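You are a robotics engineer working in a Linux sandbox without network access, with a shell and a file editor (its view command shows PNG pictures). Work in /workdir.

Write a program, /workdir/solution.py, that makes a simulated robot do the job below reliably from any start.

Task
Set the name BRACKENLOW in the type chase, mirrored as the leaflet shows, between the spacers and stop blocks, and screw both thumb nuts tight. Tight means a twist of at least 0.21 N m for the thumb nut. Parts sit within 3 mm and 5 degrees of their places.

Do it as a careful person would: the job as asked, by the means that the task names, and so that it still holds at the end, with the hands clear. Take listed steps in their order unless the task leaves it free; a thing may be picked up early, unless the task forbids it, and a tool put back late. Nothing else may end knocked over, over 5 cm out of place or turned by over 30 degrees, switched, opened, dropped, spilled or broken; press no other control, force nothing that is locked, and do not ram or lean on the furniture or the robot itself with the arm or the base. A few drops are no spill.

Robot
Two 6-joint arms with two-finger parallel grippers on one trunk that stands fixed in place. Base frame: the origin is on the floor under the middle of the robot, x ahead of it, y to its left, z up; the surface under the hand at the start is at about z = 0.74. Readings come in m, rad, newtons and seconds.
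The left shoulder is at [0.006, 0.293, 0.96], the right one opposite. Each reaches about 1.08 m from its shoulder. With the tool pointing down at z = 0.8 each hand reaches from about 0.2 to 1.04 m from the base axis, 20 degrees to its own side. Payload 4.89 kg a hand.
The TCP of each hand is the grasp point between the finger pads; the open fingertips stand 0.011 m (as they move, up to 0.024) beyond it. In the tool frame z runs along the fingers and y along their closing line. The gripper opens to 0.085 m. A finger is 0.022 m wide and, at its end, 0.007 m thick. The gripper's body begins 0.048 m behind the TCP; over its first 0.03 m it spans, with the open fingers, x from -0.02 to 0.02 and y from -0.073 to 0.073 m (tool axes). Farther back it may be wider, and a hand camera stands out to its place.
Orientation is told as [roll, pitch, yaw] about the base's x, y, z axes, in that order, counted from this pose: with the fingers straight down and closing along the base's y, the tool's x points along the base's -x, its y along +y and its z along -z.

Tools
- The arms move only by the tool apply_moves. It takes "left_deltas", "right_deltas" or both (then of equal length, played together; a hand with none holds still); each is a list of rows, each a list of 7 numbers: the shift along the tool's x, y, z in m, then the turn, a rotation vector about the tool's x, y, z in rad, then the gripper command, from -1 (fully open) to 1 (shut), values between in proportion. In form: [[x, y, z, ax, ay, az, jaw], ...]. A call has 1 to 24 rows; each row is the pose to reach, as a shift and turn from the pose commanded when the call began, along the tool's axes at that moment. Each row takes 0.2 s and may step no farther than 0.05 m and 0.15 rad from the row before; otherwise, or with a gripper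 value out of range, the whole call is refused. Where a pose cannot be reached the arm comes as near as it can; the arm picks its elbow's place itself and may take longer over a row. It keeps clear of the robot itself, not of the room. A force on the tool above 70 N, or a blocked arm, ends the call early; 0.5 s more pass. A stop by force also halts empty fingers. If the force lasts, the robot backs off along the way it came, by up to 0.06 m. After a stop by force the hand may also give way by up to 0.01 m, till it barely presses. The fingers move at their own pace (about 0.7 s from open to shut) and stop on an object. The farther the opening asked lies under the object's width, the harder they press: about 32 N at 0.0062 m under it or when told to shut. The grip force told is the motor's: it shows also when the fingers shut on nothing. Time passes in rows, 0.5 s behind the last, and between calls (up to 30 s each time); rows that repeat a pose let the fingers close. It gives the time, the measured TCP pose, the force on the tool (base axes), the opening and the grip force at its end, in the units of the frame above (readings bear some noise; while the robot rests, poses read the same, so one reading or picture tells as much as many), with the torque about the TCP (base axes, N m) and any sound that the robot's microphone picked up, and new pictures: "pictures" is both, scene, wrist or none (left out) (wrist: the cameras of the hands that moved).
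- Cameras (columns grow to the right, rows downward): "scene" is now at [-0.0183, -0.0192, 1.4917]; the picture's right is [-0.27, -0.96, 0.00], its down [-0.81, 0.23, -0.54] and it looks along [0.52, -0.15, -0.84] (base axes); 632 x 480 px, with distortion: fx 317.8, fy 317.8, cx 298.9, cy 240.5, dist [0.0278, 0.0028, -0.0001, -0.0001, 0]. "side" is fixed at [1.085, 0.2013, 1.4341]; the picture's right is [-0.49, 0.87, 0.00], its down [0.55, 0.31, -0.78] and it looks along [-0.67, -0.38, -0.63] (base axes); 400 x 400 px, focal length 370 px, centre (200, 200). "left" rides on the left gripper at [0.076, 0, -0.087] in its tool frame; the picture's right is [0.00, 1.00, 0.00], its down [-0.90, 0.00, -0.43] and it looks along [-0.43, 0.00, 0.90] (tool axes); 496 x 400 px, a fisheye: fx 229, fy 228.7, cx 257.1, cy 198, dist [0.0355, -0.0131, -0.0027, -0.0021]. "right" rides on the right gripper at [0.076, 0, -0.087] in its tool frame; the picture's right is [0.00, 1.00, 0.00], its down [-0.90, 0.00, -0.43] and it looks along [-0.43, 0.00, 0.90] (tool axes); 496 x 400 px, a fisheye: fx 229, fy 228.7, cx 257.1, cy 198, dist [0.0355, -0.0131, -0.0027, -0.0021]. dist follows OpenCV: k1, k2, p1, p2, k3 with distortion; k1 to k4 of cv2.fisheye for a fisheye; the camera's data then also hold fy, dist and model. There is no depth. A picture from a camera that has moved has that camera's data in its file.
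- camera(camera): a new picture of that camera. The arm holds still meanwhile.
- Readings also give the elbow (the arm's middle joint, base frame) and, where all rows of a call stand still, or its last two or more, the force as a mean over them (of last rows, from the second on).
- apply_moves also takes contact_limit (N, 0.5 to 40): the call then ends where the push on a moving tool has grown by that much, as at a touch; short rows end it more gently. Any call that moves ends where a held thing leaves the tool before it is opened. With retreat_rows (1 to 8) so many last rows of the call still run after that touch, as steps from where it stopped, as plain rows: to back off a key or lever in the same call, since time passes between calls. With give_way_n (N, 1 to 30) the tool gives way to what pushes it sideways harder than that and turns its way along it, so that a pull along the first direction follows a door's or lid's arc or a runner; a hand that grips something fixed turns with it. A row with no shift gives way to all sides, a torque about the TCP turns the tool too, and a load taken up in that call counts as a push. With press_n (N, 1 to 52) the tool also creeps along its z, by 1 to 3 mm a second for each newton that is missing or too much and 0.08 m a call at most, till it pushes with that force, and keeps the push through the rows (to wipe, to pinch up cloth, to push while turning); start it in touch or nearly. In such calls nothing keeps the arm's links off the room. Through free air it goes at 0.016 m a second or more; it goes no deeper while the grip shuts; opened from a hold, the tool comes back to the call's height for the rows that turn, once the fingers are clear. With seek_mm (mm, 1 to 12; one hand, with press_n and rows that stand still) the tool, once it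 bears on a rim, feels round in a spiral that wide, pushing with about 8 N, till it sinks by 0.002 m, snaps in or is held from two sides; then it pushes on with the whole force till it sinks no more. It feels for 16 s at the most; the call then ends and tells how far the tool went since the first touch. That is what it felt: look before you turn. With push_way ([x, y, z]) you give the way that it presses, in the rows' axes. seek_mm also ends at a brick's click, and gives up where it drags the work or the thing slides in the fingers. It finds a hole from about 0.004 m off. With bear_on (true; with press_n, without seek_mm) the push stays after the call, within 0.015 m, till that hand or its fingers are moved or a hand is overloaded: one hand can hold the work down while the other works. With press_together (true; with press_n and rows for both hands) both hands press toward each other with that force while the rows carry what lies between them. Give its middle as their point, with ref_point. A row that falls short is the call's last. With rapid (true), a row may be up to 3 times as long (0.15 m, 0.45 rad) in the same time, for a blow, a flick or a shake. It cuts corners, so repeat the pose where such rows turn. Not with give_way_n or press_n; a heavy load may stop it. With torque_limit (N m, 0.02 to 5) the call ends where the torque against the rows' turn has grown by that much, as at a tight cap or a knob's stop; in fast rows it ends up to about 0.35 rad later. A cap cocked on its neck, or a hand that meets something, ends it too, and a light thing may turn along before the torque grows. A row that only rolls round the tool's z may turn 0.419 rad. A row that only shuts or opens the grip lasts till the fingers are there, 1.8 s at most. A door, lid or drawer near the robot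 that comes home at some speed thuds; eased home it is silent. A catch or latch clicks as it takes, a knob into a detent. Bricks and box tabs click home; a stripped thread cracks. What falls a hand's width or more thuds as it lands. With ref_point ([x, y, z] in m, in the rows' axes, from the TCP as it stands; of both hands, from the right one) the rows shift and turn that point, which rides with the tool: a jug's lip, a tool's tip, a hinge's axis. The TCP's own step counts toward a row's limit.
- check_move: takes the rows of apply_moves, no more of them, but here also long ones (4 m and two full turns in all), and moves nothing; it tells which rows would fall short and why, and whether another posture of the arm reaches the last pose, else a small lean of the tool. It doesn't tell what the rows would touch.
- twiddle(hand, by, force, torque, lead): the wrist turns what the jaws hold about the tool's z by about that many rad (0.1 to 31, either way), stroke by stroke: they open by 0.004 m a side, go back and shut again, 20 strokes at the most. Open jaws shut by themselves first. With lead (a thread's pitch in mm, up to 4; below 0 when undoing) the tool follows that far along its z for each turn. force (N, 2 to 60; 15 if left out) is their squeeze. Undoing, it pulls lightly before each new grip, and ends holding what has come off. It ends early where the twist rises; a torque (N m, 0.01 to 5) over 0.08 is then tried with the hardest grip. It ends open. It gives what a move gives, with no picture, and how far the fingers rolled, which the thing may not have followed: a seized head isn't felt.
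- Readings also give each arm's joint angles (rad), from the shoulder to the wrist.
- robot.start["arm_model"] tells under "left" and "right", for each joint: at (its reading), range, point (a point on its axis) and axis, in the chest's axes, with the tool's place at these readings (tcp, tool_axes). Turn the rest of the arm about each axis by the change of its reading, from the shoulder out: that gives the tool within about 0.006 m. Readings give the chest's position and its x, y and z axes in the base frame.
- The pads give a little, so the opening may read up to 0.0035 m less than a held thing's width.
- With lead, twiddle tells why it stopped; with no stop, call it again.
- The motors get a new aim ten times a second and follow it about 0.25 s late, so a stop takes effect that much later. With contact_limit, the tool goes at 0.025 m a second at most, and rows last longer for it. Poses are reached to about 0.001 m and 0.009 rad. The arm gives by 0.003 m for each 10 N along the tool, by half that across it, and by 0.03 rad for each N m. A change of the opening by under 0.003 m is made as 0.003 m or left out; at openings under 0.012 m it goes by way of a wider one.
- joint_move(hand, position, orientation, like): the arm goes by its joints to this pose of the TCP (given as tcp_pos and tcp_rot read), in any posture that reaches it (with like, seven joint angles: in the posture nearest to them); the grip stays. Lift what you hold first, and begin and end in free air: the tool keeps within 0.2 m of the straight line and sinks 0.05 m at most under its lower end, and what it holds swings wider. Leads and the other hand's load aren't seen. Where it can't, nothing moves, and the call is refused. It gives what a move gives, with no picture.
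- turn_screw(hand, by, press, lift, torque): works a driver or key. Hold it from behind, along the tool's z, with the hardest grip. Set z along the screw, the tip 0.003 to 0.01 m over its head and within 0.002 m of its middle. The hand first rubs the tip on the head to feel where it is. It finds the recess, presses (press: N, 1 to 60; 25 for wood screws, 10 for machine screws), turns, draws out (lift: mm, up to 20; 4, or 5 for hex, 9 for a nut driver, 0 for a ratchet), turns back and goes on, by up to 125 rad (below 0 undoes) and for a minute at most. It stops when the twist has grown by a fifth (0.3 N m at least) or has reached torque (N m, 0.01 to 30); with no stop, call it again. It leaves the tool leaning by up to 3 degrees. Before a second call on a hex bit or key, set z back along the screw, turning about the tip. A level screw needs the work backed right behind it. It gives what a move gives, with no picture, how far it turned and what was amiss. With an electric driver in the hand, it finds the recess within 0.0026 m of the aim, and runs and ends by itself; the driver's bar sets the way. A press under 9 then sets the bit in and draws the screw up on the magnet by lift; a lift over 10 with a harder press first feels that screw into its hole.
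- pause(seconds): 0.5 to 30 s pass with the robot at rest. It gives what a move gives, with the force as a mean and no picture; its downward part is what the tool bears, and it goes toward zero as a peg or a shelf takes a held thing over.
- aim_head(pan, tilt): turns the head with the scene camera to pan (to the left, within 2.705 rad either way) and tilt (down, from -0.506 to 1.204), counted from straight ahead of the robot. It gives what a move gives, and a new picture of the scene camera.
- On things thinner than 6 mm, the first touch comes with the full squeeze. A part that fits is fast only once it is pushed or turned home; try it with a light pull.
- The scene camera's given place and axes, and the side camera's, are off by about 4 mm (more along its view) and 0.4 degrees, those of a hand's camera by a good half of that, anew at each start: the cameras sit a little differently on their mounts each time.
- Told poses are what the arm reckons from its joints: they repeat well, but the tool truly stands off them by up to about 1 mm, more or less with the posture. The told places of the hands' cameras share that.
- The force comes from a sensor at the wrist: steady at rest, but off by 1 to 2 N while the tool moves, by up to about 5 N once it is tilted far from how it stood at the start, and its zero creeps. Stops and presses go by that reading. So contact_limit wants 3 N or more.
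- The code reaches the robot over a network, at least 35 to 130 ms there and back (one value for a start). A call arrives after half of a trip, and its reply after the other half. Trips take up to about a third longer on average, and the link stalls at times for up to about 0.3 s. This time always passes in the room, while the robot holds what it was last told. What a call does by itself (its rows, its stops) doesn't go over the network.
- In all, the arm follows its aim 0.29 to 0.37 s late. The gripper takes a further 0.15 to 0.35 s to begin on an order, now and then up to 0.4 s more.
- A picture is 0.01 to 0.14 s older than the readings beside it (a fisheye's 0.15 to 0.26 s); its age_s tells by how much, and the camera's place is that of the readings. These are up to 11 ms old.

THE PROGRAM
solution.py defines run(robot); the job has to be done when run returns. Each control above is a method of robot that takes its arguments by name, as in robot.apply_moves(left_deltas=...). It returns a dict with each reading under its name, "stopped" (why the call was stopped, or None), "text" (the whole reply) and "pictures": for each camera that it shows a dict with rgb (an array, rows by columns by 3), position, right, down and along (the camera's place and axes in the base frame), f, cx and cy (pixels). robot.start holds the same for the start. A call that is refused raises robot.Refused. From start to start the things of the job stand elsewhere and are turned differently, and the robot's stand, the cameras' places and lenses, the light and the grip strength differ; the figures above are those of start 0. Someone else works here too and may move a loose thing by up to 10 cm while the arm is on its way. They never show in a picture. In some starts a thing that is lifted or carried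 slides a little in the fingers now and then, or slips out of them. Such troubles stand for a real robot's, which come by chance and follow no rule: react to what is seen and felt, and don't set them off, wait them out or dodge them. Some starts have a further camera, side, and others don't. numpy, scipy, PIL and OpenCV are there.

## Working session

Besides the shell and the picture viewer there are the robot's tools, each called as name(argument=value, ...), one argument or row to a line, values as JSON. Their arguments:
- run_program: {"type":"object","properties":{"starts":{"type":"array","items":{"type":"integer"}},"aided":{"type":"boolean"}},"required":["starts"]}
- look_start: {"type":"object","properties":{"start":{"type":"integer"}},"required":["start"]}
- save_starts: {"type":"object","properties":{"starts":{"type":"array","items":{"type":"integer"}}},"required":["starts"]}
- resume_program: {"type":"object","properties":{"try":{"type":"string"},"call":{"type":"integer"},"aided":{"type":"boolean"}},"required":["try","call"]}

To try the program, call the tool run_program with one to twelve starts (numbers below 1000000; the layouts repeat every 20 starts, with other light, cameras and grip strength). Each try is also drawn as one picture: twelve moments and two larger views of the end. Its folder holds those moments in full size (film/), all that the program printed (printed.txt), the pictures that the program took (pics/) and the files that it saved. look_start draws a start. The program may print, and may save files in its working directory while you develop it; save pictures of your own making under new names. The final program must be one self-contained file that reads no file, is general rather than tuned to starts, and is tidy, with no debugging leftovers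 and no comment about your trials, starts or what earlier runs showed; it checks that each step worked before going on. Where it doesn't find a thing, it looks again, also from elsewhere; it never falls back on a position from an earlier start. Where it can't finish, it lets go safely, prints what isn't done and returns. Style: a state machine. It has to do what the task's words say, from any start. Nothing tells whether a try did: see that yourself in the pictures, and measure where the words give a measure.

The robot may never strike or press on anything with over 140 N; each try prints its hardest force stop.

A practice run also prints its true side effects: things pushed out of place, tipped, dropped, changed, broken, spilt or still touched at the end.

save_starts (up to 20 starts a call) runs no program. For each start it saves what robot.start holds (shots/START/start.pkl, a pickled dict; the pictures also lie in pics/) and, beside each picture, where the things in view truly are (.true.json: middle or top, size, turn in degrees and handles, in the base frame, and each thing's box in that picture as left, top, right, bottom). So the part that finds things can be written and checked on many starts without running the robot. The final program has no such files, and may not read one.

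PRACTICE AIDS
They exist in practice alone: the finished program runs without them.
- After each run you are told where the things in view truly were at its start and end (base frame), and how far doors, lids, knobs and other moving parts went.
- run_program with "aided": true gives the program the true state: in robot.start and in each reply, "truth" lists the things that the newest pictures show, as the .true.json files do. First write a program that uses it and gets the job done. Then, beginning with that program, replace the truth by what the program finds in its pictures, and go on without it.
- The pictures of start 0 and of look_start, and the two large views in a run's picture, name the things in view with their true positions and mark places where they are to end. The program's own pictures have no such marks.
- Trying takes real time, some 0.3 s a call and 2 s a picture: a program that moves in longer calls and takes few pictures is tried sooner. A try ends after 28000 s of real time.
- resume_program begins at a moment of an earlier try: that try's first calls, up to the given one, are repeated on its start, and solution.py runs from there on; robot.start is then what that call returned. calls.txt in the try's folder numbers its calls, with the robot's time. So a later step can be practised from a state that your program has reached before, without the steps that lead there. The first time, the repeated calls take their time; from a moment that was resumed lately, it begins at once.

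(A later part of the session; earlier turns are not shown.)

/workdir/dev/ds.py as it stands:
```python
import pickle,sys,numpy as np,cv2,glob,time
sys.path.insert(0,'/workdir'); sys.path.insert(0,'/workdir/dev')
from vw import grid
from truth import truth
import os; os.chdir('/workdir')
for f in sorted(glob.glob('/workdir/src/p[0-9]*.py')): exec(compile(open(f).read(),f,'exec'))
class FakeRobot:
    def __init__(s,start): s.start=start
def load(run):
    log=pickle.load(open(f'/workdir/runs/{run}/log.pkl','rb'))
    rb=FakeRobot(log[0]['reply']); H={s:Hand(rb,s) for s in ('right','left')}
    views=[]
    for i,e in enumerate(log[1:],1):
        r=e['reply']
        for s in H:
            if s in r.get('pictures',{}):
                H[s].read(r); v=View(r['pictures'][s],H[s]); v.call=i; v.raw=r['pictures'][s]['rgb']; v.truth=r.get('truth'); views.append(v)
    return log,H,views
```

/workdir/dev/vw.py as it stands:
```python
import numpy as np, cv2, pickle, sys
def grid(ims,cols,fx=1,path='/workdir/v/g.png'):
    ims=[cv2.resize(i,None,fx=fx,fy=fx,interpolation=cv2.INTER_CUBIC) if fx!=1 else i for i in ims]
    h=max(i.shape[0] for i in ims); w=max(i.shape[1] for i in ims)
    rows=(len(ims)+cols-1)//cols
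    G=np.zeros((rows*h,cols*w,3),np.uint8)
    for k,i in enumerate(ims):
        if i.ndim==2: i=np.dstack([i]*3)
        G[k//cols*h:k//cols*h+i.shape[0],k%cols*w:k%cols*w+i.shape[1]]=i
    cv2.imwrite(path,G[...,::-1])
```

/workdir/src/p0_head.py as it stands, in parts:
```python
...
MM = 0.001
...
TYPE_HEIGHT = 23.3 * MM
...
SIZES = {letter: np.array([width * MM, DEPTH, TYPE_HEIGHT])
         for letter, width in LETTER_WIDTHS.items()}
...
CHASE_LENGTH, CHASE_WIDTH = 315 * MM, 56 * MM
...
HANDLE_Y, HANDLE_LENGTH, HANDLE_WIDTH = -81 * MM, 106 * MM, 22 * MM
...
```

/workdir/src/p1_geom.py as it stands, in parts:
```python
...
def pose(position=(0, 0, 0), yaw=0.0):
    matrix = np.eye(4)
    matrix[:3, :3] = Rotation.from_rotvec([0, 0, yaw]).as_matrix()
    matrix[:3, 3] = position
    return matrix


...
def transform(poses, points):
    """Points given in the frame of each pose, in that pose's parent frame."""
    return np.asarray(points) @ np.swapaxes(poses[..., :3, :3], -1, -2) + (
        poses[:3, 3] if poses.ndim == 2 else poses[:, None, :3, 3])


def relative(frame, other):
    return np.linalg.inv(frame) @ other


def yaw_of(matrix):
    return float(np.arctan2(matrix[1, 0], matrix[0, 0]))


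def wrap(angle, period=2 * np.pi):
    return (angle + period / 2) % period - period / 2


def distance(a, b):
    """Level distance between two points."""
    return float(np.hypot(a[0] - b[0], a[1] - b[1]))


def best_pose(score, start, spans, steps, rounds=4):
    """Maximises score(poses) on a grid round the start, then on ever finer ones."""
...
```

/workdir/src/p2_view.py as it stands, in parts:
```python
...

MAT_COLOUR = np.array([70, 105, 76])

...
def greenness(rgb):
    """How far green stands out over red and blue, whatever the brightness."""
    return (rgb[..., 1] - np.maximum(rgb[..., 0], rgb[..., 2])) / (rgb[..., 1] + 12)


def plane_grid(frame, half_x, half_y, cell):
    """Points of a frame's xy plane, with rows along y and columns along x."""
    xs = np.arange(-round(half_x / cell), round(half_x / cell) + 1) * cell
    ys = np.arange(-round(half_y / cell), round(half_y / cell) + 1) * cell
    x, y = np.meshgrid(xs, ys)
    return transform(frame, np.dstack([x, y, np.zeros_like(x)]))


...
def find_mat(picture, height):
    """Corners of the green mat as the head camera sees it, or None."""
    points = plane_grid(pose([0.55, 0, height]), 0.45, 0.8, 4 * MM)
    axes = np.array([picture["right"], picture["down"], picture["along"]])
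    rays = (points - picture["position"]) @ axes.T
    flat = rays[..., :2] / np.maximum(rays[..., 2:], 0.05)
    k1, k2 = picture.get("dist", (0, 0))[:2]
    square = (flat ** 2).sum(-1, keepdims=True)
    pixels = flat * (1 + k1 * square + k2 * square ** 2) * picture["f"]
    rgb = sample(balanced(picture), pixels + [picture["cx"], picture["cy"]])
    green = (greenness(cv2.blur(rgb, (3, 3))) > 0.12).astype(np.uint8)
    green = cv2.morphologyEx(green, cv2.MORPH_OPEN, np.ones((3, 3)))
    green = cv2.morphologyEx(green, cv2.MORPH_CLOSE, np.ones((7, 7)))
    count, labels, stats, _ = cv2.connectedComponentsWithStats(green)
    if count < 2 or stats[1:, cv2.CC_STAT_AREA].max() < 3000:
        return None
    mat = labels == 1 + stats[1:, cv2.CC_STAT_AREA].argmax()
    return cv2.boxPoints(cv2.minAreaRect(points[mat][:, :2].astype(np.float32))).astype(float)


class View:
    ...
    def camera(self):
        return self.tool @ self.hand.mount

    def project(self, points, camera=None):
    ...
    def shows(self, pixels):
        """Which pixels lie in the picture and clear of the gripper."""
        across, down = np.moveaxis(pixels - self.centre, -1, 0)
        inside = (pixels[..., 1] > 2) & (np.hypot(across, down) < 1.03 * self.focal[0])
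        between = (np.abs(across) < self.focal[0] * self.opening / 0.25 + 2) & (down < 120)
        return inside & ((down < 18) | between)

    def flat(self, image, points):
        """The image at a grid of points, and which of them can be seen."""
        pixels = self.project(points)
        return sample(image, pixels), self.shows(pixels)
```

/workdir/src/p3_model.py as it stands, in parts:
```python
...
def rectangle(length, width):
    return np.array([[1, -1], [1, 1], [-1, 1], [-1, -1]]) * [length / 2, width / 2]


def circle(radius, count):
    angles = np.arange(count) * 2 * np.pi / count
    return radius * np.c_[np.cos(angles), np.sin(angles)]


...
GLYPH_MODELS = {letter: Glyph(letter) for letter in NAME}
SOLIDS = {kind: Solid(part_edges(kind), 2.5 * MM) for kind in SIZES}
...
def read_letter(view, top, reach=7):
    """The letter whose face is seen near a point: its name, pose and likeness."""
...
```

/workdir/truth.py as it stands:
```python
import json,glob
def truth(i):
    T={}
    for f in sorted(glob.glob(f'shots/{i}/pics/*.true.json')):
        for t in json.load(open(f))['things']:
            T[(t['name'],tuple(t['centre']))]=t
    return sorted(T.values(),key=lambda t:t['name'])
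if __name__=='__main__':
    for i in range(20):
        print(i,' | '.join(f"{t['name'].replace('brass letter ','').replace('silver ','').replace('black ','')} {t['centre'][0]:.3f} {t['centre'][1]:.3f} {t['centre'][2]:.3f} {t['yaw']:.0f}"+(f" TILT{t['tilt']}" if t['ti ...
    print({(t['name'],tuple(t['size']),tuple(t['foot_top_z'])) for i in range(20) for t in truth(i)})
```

View /workdir/v/g.png

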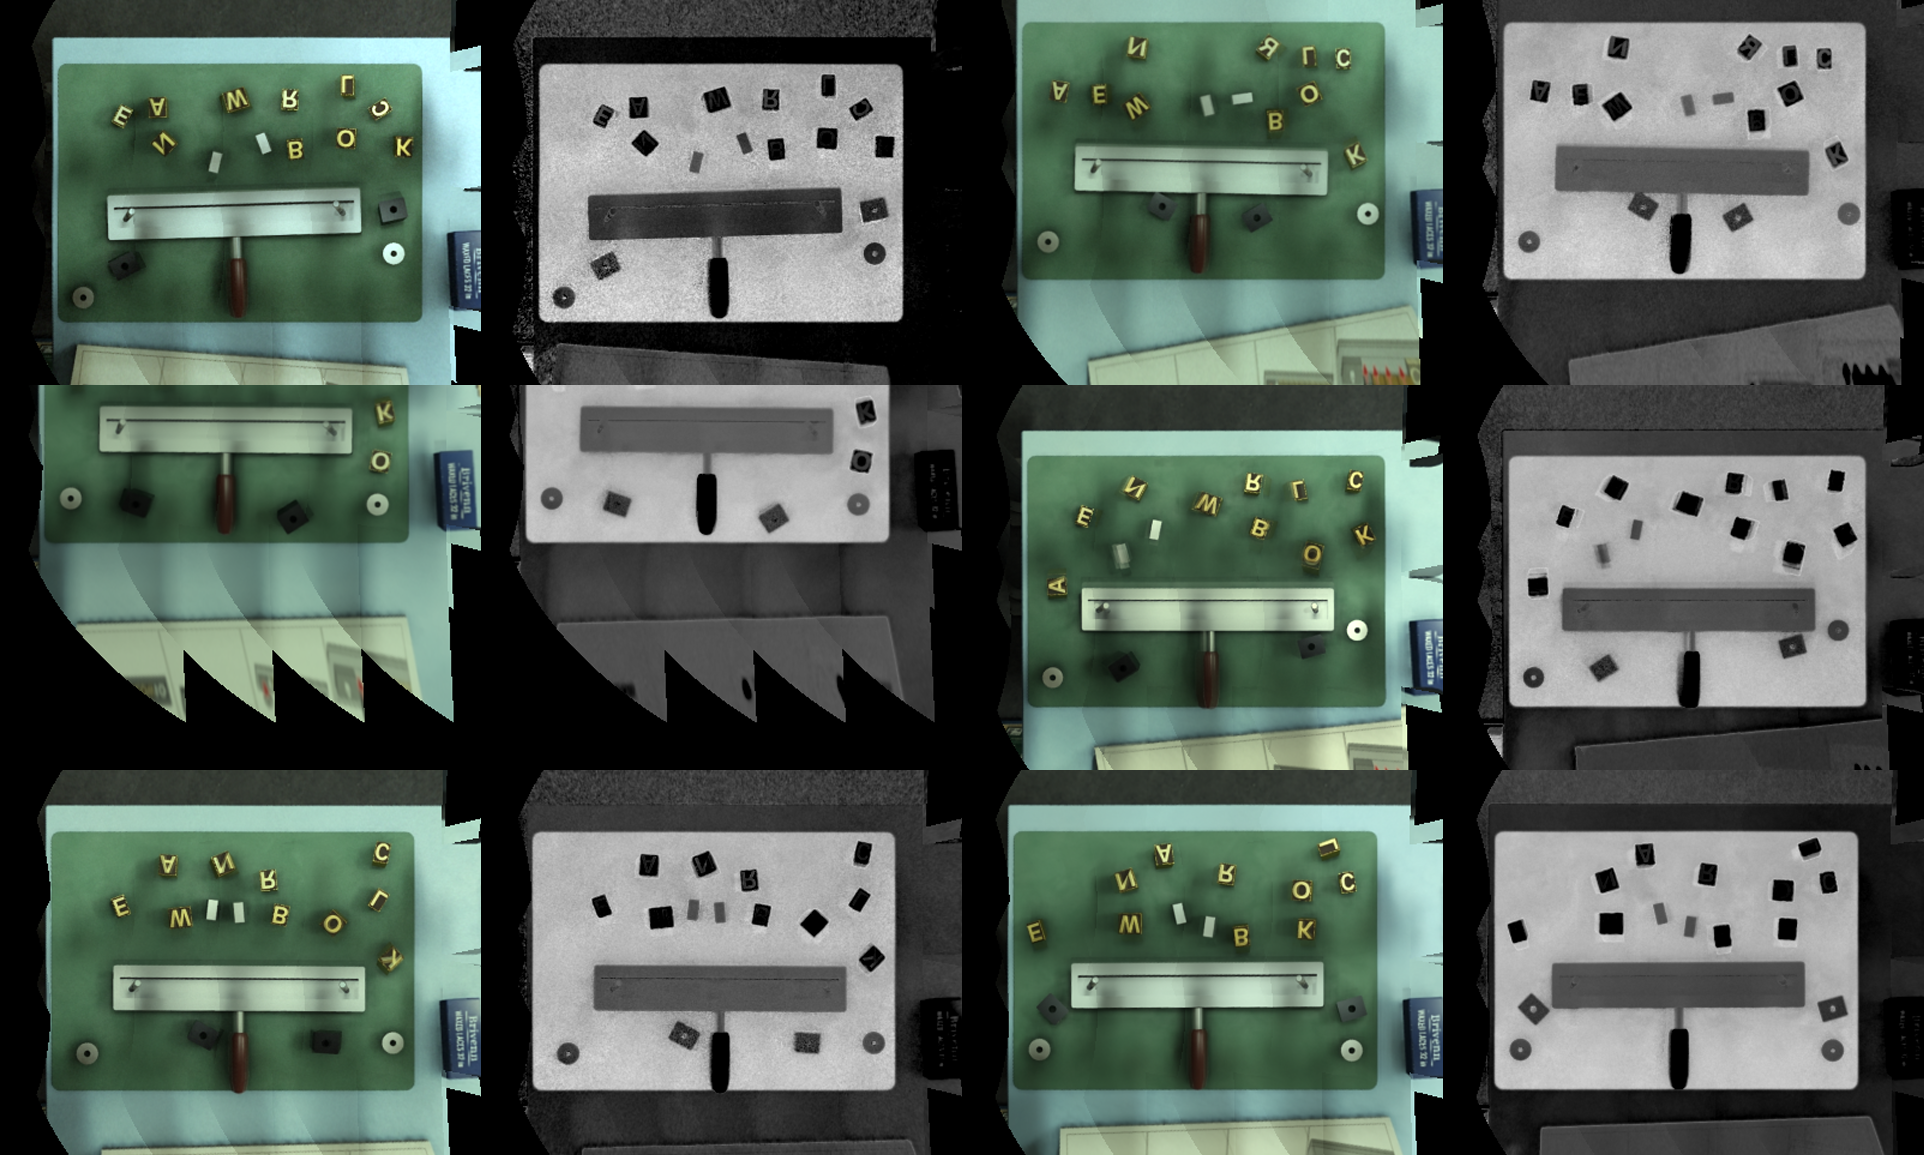

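```bash
cd /workdir/dev; cat > t2.py <<'E'
from ds import *
for s in (1,3,6,8,13,17):
    log,H,V=load(f'009_start{s}')
    ch=[t for t in truth(s) if 'chase' in t['name']][0]
    p=np.array(ch['centre']); p[1]+=0.053; p[2]=0.76
    for v in (V[2],V[5],V[12]):
        rgb=cv2.GaussianBlur(v.raw.astype(np.float32),(0,0),0.6)
        c,seen=v.flat(rgb,plane_grid(pose(p),0.1,0.012,0.002)); c=np.median(c[seen],0)
        red, green, blue = cv2.split(np.log(rgb + 3))
        on_mat = (green - (red + blue) / 2 > 0.18) & (np.abs(red - blue) < 0.7) & (green > 3.6)
        m=np.median(rgb[on_mat],0); r=m/c
        print(s,v.hand.side,c.round(),m.round(),(r/r[1]*105).round(),on_mat.sum(), np.median((green - (red + blue) / 2)[on_mat]).round(2))
for i in range(20):
    st=pickle.load(open(f'shots/{i}/start.pkl','rb'))
    rgb=cv2.GaussianBlur(st['pictures']['scene']['rgb'].astype(np.float32),(0,0),0.6)
    red, green, blue = cv2.split(np.log(rgb + 3))
    on_mat = (green - (red + blue) / 2 > 0.18) & (np.abs(red - blue) < 0.7) & (green > 3.6)
    print(i,np.median(rgb[on_mat],0).round(),on_mat.sum(),np.median((green - (red + blue) / 2)[on_mat]).round(2),end=' | ')
E
python t2.py
```

```text
1 right [151. 146. 133.] [67. 82. 59.] [ 83. 105.  82.] 59869 0.26
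1 right [56. 52. 44.] [71. 87. 62.] [ 79. 105.  88.] 62787 0.26
1 left [nan nan nan] [ 95. 117.  91.] [nan nan nan] 59605 0.22
3 right [165. 171. 171.] [ 79. 104.  86.] [ 83. 105.  87.] 58690 0.23
3 right [79. 80. 79.] [ 88. 114.  95.] [ 82. 105.  88.] 62705 0.23
3 left [nan nan nan] [116. 144. 116.] [nan nan nan] 48883 0.21
6 right [174. 178. 182.] [ 88. 115. 100.] [ 82. 105.  89.] 57071 0.21
6 right [89. 91. 93.] [ 93. 123. 106.] [ 81. 105.  88.] 58483 0.21
6 left [nan nan nan] [104. 142. 125.] [nan nan nan] 55889 0.21
8 right [156. 164. 176.] [69. 96. 87.] [ 79. 105.  88.] 55002 0.21
8 right [66. 70. 75.] [66. 93. 83.] [ 79. 105.  87.] 58833 0.21
8 left [nan nan nan] [ 86. 115. 101.] [nan nan nan] 56817 0.2
13 right [201. 191. 188.] [ 84. 106.  87.] [ 79. 105.  87.] 50518 0.21
13 right [80. 77. 76.] [ 81. 102.  84.] [ 79. 105.  87.] 54553 0.21
13 left [nan nan nan] [ 81. 109.  95.] [nan nan nan] 62864 0.22
17 right [170. 172. 171.] [73. 97. 78.] [ 80. 105.  85.] 61140 0.24
17 right [58. 58. 55.] [68. 89. 72.] [ 79. 105.  89.] 64822 0.24
17 left [nan nan nan] [ 76. 100.  81.] [nan nan nan] 65168 0.24
0 [65. 88. 71.] 14060 0.24 | 1 [70. 84. 62.] 13732 0.24 | 2 [74. 97. 82.] 17309 0.22 | 3 [ 88. 113.  96.] 11013 0.2 | 4 [101. 124.  99.] 13471 0.22 | 5 [ 84. 113.  96.] 14058 0.23 | 6 [106. 138. 119.] 10928 0.21 | 7 [67. 92. 79.] 15467 0.22 | 8 [ 83. 117. 104.] 9549 0.22 | 9 [ 88. 113.  91.] 9731 0.23 | 10 [75. 98. 80.] 14548 0.22 | 11 [75. 95. 79.] 16622 0.21 | 12 [ 79. 107.  85.] 12730 0.26 | 13 [ 76. 106.  93.] 8955 0.22 | 14 [ 94. 125. 107.] 16758 0.22 | 15 [ 80. 105.  91.] 16896 0.21 | 16 [74. 91. 70.] 10526 0.23 | 17 [68. 90. 73.] 15289 0.23 | 18 [71. 97. 79.] 12000 0.24 | 19 [ 95. 117.  95.] 15452 0.21 | 
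numpy/_core/fromnumeric.py:3860: RuntimeWarning: Mean of empty slice.
  return _methods._mean(a, axis=axis, dtype=dtype,
numpy/_core/_methods.py:136: RuntimeWarning: invalid value encountered in divide
  ret = um.true_divide(
```

```bash
cd /workdir; sed -i 's/MAT_COLOUR = np.array(\[70, 105, 76\])/MAT_COLOUR = np.array([80, 105, 87])/; s/(green - (red + blue) \/ 2 > 0.18)/(green - (red + blue) \/ 2 > 0.13)/; s/> 0.12).astype/> 0.08).astype/' src/p2_view.py
cat > src/p35_find.py <<'E'


# ---------------------------------------------------------------- finding things

@dataclass(eq=False)
class Part:
    """A loose part; its pose is that of the middle of its body."""

    kind: str
    pose: np.ndarray
    match: float = 0.0

    @property
    def position(self):
        return self.pose[:3, 3]

    def outline(self):
        """Its shadow on the mat."""
        if self.kind == "nut":
            return self.position[:2] + circle(SIZES["nut"][0] / 2, 12)
        corners = np.array(list(itertools.product((-0.5, 0.5), repeat=3))) * SIZES[self.kind]
        return cv2.convexHull(np.float32(transform(self.pose, corners)[:, :2]))[:, 0]


def chase_outlines(chase):
    """The shadows of the chase's body and handle."""
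    handle = rectangle(HANDLE_WIDTH, HANDLE_LENGTH) + [0, HANDLE_Y]
    return [shape @ chase[:2, :2].T + chase[:2, 3]
            for shape in (rectangle(CHASE_LENGTH, CHASE_WIDTH), handle)]


def best_views(views, point, count):
    """The views that show a point most nearly from above."""
    around = point + np.c_[circle(15 * MM, 4), np.zeros(4)]
    showing = [view for view in views if view.shows(view.project(around)).all()]
    return sorted(showing, key=lambda view: distance(view.camera[:3, 3], point))[:count]


def fit_part(views, kind, start, reach=2 * MM, turn=0.1):
    """The part that best fits the views near a pose, shifted and turned on the level."""
    frame = pose(start[:3, 3], yaw_of(start[:3, [np.abs(start[2, :2]).argmin()]]))
    attitude = relative(frame, start)
    model = GLYPH_MODELS.get(kind, SOLIDS[kind])
    stride = max(0.8 * MM, reach / 4)

    def score(frames):
        return np.mean([model.score(view, frames @ attitude) for view in views], 0)

    turns = (0, 0) if kind == "nut" else (turn, max(0.06, turn / 10))
    frame, match = best_pose(score, frame, [reach, reach, 0, 0, 0, turns[0]],
                             [stride, stride, 0, 0, 0, turns[1]])
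    return Part(kind, frame @ attitude, match)


class Map:
    """Several views blended into one picture from straight above."""

    CELL = 1.5 * MM

    def __init__(self, views, centre, half_x, half_y):
        self.points = plane_grid(pose(centre), half_x, half_y, self.CELL)
        total, weights = np.zeros(self.points.shape), np.zeros(self.points.shape[:2])
        for view in views:
            rgb, seen = view.flat(view.rgb, self.points)
            sight = view.camera[:3, 3] - self.points
            weight = seen * (sight[..., 2] / np.linalg.norm(sight, axis=-1)) ** 16
            total += weight[..., None] * rgb
            weights += weight
        self.rgb = np.float32(total / (weights[..., None] + 1e-12))
        self.seen = weights > 1e-3
        self.green = greenness(cv2.blur(self.rgb, (2, 2))) > 0.08
        tint = np.log(self.rgb[..., [0, 2]] + 20) - np.log(self.rgb[..., [1]] + 20)
        mat = cv2.morphologyEx(np.uint8(self.green), cv2.MORPH_CLOSE, np.ones((51, 51)))
        border = (cv2.dilate(mat, np.ones((15, 15))) > mat) & self.seen
        table = np.median(tint[border], 0) if border.any() else np.inf
        bare = self.green | ((np.linalg.norm(tint - table, axis=-1) < 0.08) & (mat == 0))
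        self.things = cv2.morphologyEx(np.float32(self.seen & ~bare), cv2.MORPH_OPEN,
                                       np.ones((3, 3)))

    def erase(self, outline):
        cells = np.int32(np.round((outline - self.points[0, 0, :2]) / self.CELL))
        cv2.fillConvexPoly(self.things, cells, 0)
        cv2.polylines(self.things, [cells], True, 0, 3)

    def blobs(self):
        """The middles of part-sized spots, the clearest first."""
        around = cv2.blur(self.things, (45, 45))
        for _ in range(40):
            clearness = cv2.GaussianBlur(self.things, (0, 0), 4) * (around < 0.5) - around
            if clearness.max() < 0.2:
                return
            point = self.points[np.unravel_index(clearness.argmax(), clearness.shape)]
            yield point
            self.erase(point[:2] + circle(7 * MM, 8))
E
cat > dev/t3.py <<'E'
from ds import *
for s in (1,3,6,8,13,17):
    log,H,V=load(f'009_start{s}')
    mat=find_mat(log[0]['reply']['pictures']['scene'],0.743)
    c=mat.mean(0); z=0.7427; t=time.time()
    M=Map(V[:8],[c[0],c[1],z+0.02],0.3,0.24)
    ch=[t for t in truth(s) if 'chase' in t['name']][0]
    C=pose(ch['centre'],np.radians(ch['yaw']+180))@pose([0,0.053,0])
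    for o in chase_outlines(C): M.erase(o)
    T=truth(s)
    print('start',s)
    for p in M.blobs():
        vs=best_views(V[:8],p,2)
        tt=min(T,key=lambda t:distance(t['centre'],p)); d=distance(tt['centre'],p)
        out=f"{p[:2].round(3)} {tt['name'][-8:]:>8} d={d*1e3:.0f} n={len(vs)}"
        if vs:
            k,P,l=read_letter(vs[0],np.array([p[0],p[1],z+TYPE_HEIGHT]))
            f=fit_part(vs,k,P); out+=f" {k} {l:.2f} {f.match:.2f}"
            best=f
            if l<0.7:
                F=[fit_part(vs,k,pose([p[0],p[1],z+SIZES[k][2]/2]),6*MM,np.pi/2) for k in ('spacer','block','nut')]
                out+=' '+' '.join(f"{f.kind} {f.match:.2f}" for f in F); best=max(F,key=lambda f:f.match)
            M.erase(best.outline())
            out+=f" err {((best.position[:2]-tt['centre'][:2])*1e3).round(1)} {np.degrees(wrap(yaw_of(best.pose)-np.radians(tt['yaw']),np.pi)):.1f}"
        if l<0.85 or s==1: print(out)
    print('t',time.time()-t)
E
mv src/p3_model.py src/p30_model.py; cd dev; python t3.py
```

```text
start 1
[ 0.579 -0.094] letter o d=3 n=2 O 0.97 0.96 err [ 1.9 -0.9] 7.1
[ 0.651 -0.105] letter k d=2 n=2 K 0.94 0.95 err [ 1.  -0.8] 0.3
[ 0.441 -0.046] letter w d=2 n=2 W 0.94 0.96 err [ 1.2 -0.7] 0.1
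[ 0.351 -0.102] letter n d=3 n=2 N 0.97 0.96 err [ 1.  -0.5] -0.2
[ 0.638 -0.238] humb nut d=1 n=2 O 0.55 0.47 spacer 0.46 block 0.34 nut 0.71 err [ 1.8 -0.6] -15.0
[ 0.509 -0.046] letter r d=2 n=2 R 0.91 0.92 err [ 0.4 -0.8] -0.0
[ 0.344 -0.055] letter a d=3 n=2 A 0.95 0.97 err [ 1.3 -0.3] 0.0
[ 0.516 -0.108] letter b d=3 n=2 B 0.92 0.96 err [ 1.6 -0.1] -0.5
[ 0.249 -0.292] op block d=64 n=1 O 0.56 0.57 spacer 0.45 block 0.33 nut 0.59 err [-51.2 -42.1] -28.0
[ 0.623 -0.057] letter c d=4 n=2 C 0.94 0.94 err [ 1.7 -0.5] -0.0
[ 0.299 -0.066] letter e d=2 n=2 E 0.86 0.89 err [ 0.3 -1. ] 0.8
[ 0.581 -0.028] letter l d=3 n=2 L 0.94 0.94 err [ 1.5 -0.4] 0.1
[ 0.635 -0.183] op block d=1 n=2 L 0.47 0.32 spacer 0.47 block 0.61 nut 0.39 err [ 1.4 -1.3] 0.4
[ 0.297 -0.255] op block d=3 n=2 L 0.43 0.28 spacer 0.44 block 0.59 nut 0.38 err [ 1.1 -0.5] -0.3
[ 0.198 -0.187] op block d=121 n=0
[ 0.198 -0.127] letter e d=117 n=0
[ 0.198 -0.331] op block d=128 n=0
[ 0.416 -0.123] r spacer d=3 n=2 L 0.65 0.59 spacer 0.60 block 0.27 nut 0.26 err [ 1.6 -1.6] -0.1
[ 0.474 -0.099] r spacer d=2 n=2 L 0.65 0.57 spacer 0.61 block 0.28 nut 0.32 err [ 1.3 -0.7] -1.0
[ 0.201 -0.001] letter e d=115 n=0
[ 0.201 -0.307] op block d=113 n=0
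[ 0.2  -0.15] letter e d=129 n=0
[ 0.645 -0.4  ] humb nut d=162 n=1 L 0.55 0.56 spacer 0.25 block 0.26 nut 0.20 err [   1.7 -168.2] -35.8
[ 0.203 -0.106] letter e d=103 n=0
[0.197 0.021] letter e d=133 n=0
[ 0.204 -0.027] letter e d=101 n=0
[ 0.722 -0.222] humb nut d=86 n=2 L 0.52 0.05 spacer 0.49 block 0.44 nut 0.40 err [84.6 15.7] -3.2
[ 0.203 -0.207] op block d=108 n=0
[0.698 0.044] letter c d=128 n=1 N 0.22 0.21 spacer 0.36 block 0.33 nut 0.37 err [ 81.3 109. ] 58.0
[ 0.726 -0.295] humb nut d=106 n=1 L 0.54 0.52 spacer 0.52 block 0.49 nut 0.49 err [ 87.6 -60. ] -10.3
[ 0.203 -0.285] op block d=102 n=0
[ 0.2   -0.169] op block d=131 n=0
[0.206 0.042] letter e d=141 n=0
[ 0.206 -0.051] letter e d=93 n=0
[ 0.204 -0.261] op block d=96 n=0
[ 0.201 -0.354] op block d=141 n=0
[ 0.206 -0.235] op block d=96 n=0
[ 0.207 -0.082] letter e d=92 n=0
[ 0.245 -0.357] op block d=117 n=1 L 0.64 0.57 spacer 0.33 block 0.24 nut 0.21 err [ -53.8 -110.4] -42.5
[ 0.218 -0.378] op block d=149 n=0
t 2.9616575241088867
start 3
[ 0.651 -0.338] humb nut d=3 n=2 O 0.56 0.47 spacer 0.43 block 0.28 nut 0.57 err [-0.   0.7] 49.0
[ 0.397 -0.33 ] op block d=4 n=2 L 0.48 0.39 spacer 0.39 block 0.51 nut 0.31 err [0.2 0.7] 1.0
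[ 0.25  -0.374] op block d=149 n=1 O 0.57 0.58 spacer 0.42 block 0.30 nut 0.58 err [-143.1  -45.4] 30.0
[ 0.514 -0.341] op block d=5 n=2 L 0.39 0.32 spacer 0.37 block 0.50 nut 0.33 err [-0.6  1.5] -0.8
[ 0.45  -0.201] r spacer d=4 n=2 L 0.66 0.56 spacer 0.50 block 0.27 nut 0.28 err [-0.3  1.7] -1.1
[ 0.493 -0.194] r spacer d=3 n=2 L 0.65 0.59 spacer 0.59 block 0.26 nut 0.27 err [-0.3  1. ] -0.9
[ 0.202 -0.282] letter a d=113 n=0
[ 0.202 -0.423] op block d=212 n=0
[ 0.201 -0.222] letter a d=72 n=0
[ 0.507 -0.498] op block d=153 n=1 L 0.47 0.56 spacer 0.14 block 0.11 nut 0.17 err [  -5.9 -145.9] -30.0
[ 0.715 -0.32 ] humb nut d=67 n=2 L 0.61 0.27 spacer 0.43 block 0.38 nut 0.30 err [67.8 18.7] 57.3
[ 0.201 -0.08 ] letter a d=125 n=0
[ 0.717 -0.386] humb nut d=79 n=1 L 0.62 0.58 spacer 0.41 block 0.40 nut 0.39 err [ 71.1 -41.2] 51.5
[ 0.537 -0.498] op block d=155 n=1 W 0.31 0.33 spacer 0.14 block 0.13 nut 0.14 err [  30.9 -157.5] -82.6
[ 0.475 -0.498] op block d=157 n=2 L 0.64 0.55 spacer 0.16 block 0.14 nut 0.19 err [ -41.4 -152.4] -30.0
[ 0.7   -0.054] letter c d=121 n=1 L 0.28 0.24 spacer 0.37 block 0.25 nut 0.36 err [87.3 92.5] -83.1
[ 0.699 -0.467] humb nut d=135 n=1 L 0.49 0.50 spacer 0.26 block 0.26 nut 0.19 err [  43.3 -135.6] 24.5
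[ 0.213 -0.054] letter a d=142 n=0
[ 0.205 -0.404] op block d=201 n=0
[ 0.204 -0.101] letter a d=105 n=0
[ 0.204 -0.243] letter a d=82 n=0
[ 0.204 -0.264] letter a d=98 n=0
[ 0.207 -0.449] op block d=221 n=0
[ 0.205 -0.204] letter a d=61 n=0
[ 0.75  -0.314] humb nut d=102 n=1 L 0.70 0.60 err [92.2 30.3] -41.0
[ 0.205 -0.3  ] letter a d=127 n=0
[ 0.207 -0.383] op block d=193 n=0
[ 0.207 -0.12 ] letter a d=88 n=0
t 3.5162107944488525
start 6
[ 0.333 -0.327] op block d=2 n=2 L 0.29 0.32 spacer 0.36 block 0.53 nut 0.31 err [-1.3 -1.3] 0.6
[ 0.529 -0.343] op block d=1 n=2 L 0.37 0.35 spacer 0.42 block 0.59 nut 0.31 err [-1.6 -2. ] -0.5
[ 0.252 -0.318] op block d=82 n=1 O 0.56 0.57 spacer 0.40 block 0.25 nut 0.59 err [-84.6   4.5] 19.0
[ 0.634 -0.325] humb nut d=2 n=2 O 0.55 0.53 spacer 0.41 block 0.25 nut 0.57 err [-1.  -1.4] -2.0
[ 0.463 -0.144] r spacer d=0 n=2 L 0.66 0.56 spacer 0.44 block 0.24 nut 0.26 err [-1.7 -1.1] 3.4
[ 0.415 -0.112] r spacer d=2 n=2 L 0.65 0.59 spacer 0.55 block 0.24 nut 0.27 err [-1.4 -0.7] -0.2
[ 0.204 -0.381] op block d=141 n=0
[ 0.222 -0.006] letter a d=93 n=0
[ 0.709 -0.006] letter c d=141 n=1 L 0.23 0.20 spacer 0.32 block 0.26 nut 0.30 err [ 81.  125.3] -80.4
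[ 0.715 -0.271] letter o d=77 n=2 L 0.61 0.42 spacer 0.44 block 0.36 nut 0.33 err [81.9 -0.5] 23.9
[ 0.76  -0.124] letter c d=123 n=1 L 0.63 0.57 spacer 0.15 block 0.12 nut 0.14 err [130.8  10.6] -62.7
[ 0.204 -0.241] letter e d=97 n=0
[ 0.72  -0.342] humb nut d=86 n=1 L 0.61 0.57 spacer 0.47 block 0.39 nut 0.39 err [ 88.1 -21.4] -16.6
[ 0.202 -0.178] letter e d=59 n=0
[ 0.202 -0.039] letter a d=91 n=0
[ 0.76  -0.174] letter k d=121 n=1 L 0.62 0.56 spacer 0.15 block 0.11 nut 0.15 err [109.5  41.6] -20.4
[ 0.741 -0.267] letter o d=103 n=2 L 0.73 0.58 err [103.7  11.4] -76.8
[ 0.207 -0.363] op block d=132 n=0
t 2.910614013671875
start 8
[ 0.632 -0.325] humb nut d=3 n=2 O 0.59 0.36 spacer 0.40 block 0.26 nut 0.44 err [-0.9 -3.1] 8.0
[ 0.339 -0.372] op block d=2 n=2 L 0.34 0.16 spacer 0.39 block 0.34 nut 0.35 err [9.3 2.4] 0.7
[ 0.576 -0.343] op block d=3 n=2 L 0.42 0.30 spacer 0.47 block 0.42 nut 0.37 err [10.3  4. ] -16.0
[ 0.251 -0.384] op block d=87 n=1 O 0.61 0.62 spacer 0.45 block 0.27 nut 0.56 err [-86.7 -15.9] -33.0
[ 0.338 -0.231] r spacer d=3 n=2 L 0.64 0.43 spacer 0.39 block 0.22 nut 0.24 err [ 2.2 -2.3] -1.6
[ 0.38  -0.201] r spacer d=4 n=2 L 0.67 0.37 spacer 0.50 block 0.23 nut 0.29 err [ 0.1 -3.8] -0.9
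[ 0.197 -0.219] letter a d=75 n=0
[ 0.197 -0.295] letter a d=65 n=0
[ 0.684 -0.405] humb nut d=96 n=0
[ 0.201 -0.121] letter e d=108 n=0
[ 0.2   -0.409] op block d=143 n=0
[ 0.684 -0.121] letter c d=54 n=2 L 0.44 0.22 spacer 0.10 block 0.19 nut 0.10 err [47.5 20.1] -54.6
[ 0.203 -0.384] letter a d=129 n=0
[ 0.198 -0.27 ] letter a d=57 n=0
[ 0.2   -0.243] letter a d=60 n=0
[ 0.201 -0.196] letter a d=88 n=0
[ 0.197 -0.097] letter e d=126 n=0
[ 0.203 -0.316] letter a d=73 n=0
[ 0.204 -0.358] letter a d=105 n=0
[ 0.203 -0.147] letter e d=95 n=0
[ 0.204 -0.172] letter e d=87 n=0
[ 0.315 -0.483] op block d=114 n=1 L 0.54 0.56 spacer 0.32 block 0.25 nut 0.21 err [ -18.2 -118.6] 68.5
[ 0.197 -0.073] letter e d=143 n=0
[ 0.192 -0.426] op block d=155 n=0
[ 0.206 -0.337] letter a d=87 n=0
[ 0.566 -0.352] op block d=12 n=2 L 0.42 0.30 spacer 0.33 block 0.36 nut 0.37 err [ 1.2 -3.8] -15.0
[ 0.678 -0.39 ] humb nut d=80 n=2 L 0.42 0.44 spacer 0.20 block 0.24 nut 0.19 err [ 50.3 -61.8] -81.1
[ 0.33  -0.379] op block d=11 n=2 L 0.43 0.18 spacer 0.38 block 0.30 nut 0.35 err [-6.2 -8.5] 0.7
[ 0.198 -0.052] letter e d=158 n=0
t 3.198019027709961
start 13
[ 0.56  -0.266] op block d=4 n=2 L 0.34 0.32 spacer 0.33 block 0.55 nut 0.34 err [-2.6 -2.9] -0.6
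[ 0.26  -0.278] op block d=150 n=2 O 0.57 0.53 spacer 0.41 block 0.31 nut 0.57 err [-148.3  -28. ] 28.0
[ 0.401 -0.253] op block d=7 n=2 L 0.39 0.31 spacer 0.42 block 0.52 nut 0.31 err [-2.5 -2.7] -0.5
[ 0.64  -0.266] humb nut d=6 n=2 O 0.58 0.57 spacer 0.46 block 0.32 nut 0.63 err [-1.9 -2.7] 3.0
[ 0.29  -0.415] op block d=199 n=1 A 0.46 0.47 spacer 0.38 block 0.28 nut 0.21 err [-118.  -168.8] -65.2
[ 0.688 -0.311] humb nut d=62 n=2 L 0.56 0.35 spacer 0.19 block 0.19 nut 0.13 err [ 36.7 -39.5] 1.0
[ 0.688 -0.016] letter c d=58 n=2 W 0.21 0.17 spacer 0.17 block 0.16 nut 0.10 err [50.9  4.5] 10.9
[ 0.451 -0.103] r spacer d=3 n=2 L 0.66 0.60 spacer 0.55 block 0.34 nut 0.31 err [-3.1 -2.4] 0.0
[ 0.418 -0.1  ] r spacer d=2 n=2 L 0.68 0.58 spacer 0.60 block 0.32 nut 0.28 err [-2.8 -2. ] 0.1
[ 0.203 -0.329] op block d=218 n=0
[0.223 0.043] letter e d=160 n=0
[ 0.203 -0.193] letter e d=142 n=0
[ 0.203 -0.127] letter e d=107 n=0
[ 0.308 -0.412] op block d=187 n=1 L 0.39 0.34 spacer 0.21 block 0.15 nut 0.18 err [-100.8 -150.6] -58.9
[0.203 0.008] letter e d=144 n=0
t 3.116128921508789
start 17
[ 0.639 -0.275] humb nut d=3 n=2 O 0.56 0.54 spacer 0.45 block 0.29 nut 0.63 err [-2.3 -1.5] -19.0
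[ 0.248 -0.274] op block d=54 n=1 O 0.58 0.58 spacer 0.43 block 0.30 nut 0.60 err [-20.9 -52.2] 44.0
[ 0.635 -0.224] op block d=6 n=2 L 0.49 0.39 spacer 0.51 block 0.56 nut 0.33 err [-2.2 -1.1] -0.4
[ 0.27  -0.226] op block d=3 n=2 L 0.44 0.25 spacer 0.31 block 0.49 nut 0.25 err [-3.5 -0.8] 0.5
[ 0.423 -0.104] r spacer d=3 n=2 L 0.67 0.60 spacer 0.60 block 0.27 nut 0.27 err [-2.4 -0.9] 2.1
[ 0.461 -0.121] r spacer d=2 n=2 L 0.65 0.60 spacer 0.56 block 0.30 nut 0.28 err [-2.9 -0.9] 0.0
[ 0.201 -0.332] op block d=127 n=0
[ 0.2  -0.13] letter e d=47 n=0
[ 0.2   -0.191] op block d=75 n=0
[0.2   0.011] letter e d=145 n=0
[ 0.714 -0.223] op block d=73 n=2 L 0.55 0.23 spacer 0.46 block 0.32 nut 0.32 err [77.4 -0.1] -4.2
[0.701 0.043] letter l d=109 n=1 L 0.26 0.23 spacer 0.30 block 0.20 nut 0.27 err [89.  69.7] -6.7
[ 0.284 -0.383] op block d=160 n=1 L 0.53 0.57 spacer 0.31 block 0.24 nut 0.19 err [  17.6 -168.3] -49.4
[0.219 0.044] letter e d=172 n=0
[ 0.717 -0.293] humb nut d=78 n=1 L 0.63 0.60 spacer 0.46 block 0.40 nut 0.37 err [ 80.7 -23.5] -23.8
[ 0.678 -0.37 ] humb nut d=101 n=1 L 0.56 0.56 spacer 0.20 block 0.16 nut 0.16 err [  37.2 -100.3] 46.2
[ 0.203 -0.313] op block d=110 n=0
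[ 0.203 -0.008] letter e d=125 n=0
[ 0.203 -0.149] letter e d=50 n=0
[ 0.203 -0.173] letter e d=65 n=0
[ 0.203 -0.208] op block d=67 n=0
[ 0.203 -0.113] letter e d=46 n=0
[ 0.204 -0.353] op block d=144 n=0
[0.204 0.029] letter e d=161 n=0
[ 0.698 -0.406] humb nut d=142 n=1 L 0.67 0.59 spacer 0.23 block 0.21 nut 0.19 err [  57.5 -132.9] 3.2
t 3.0825154781341553
```

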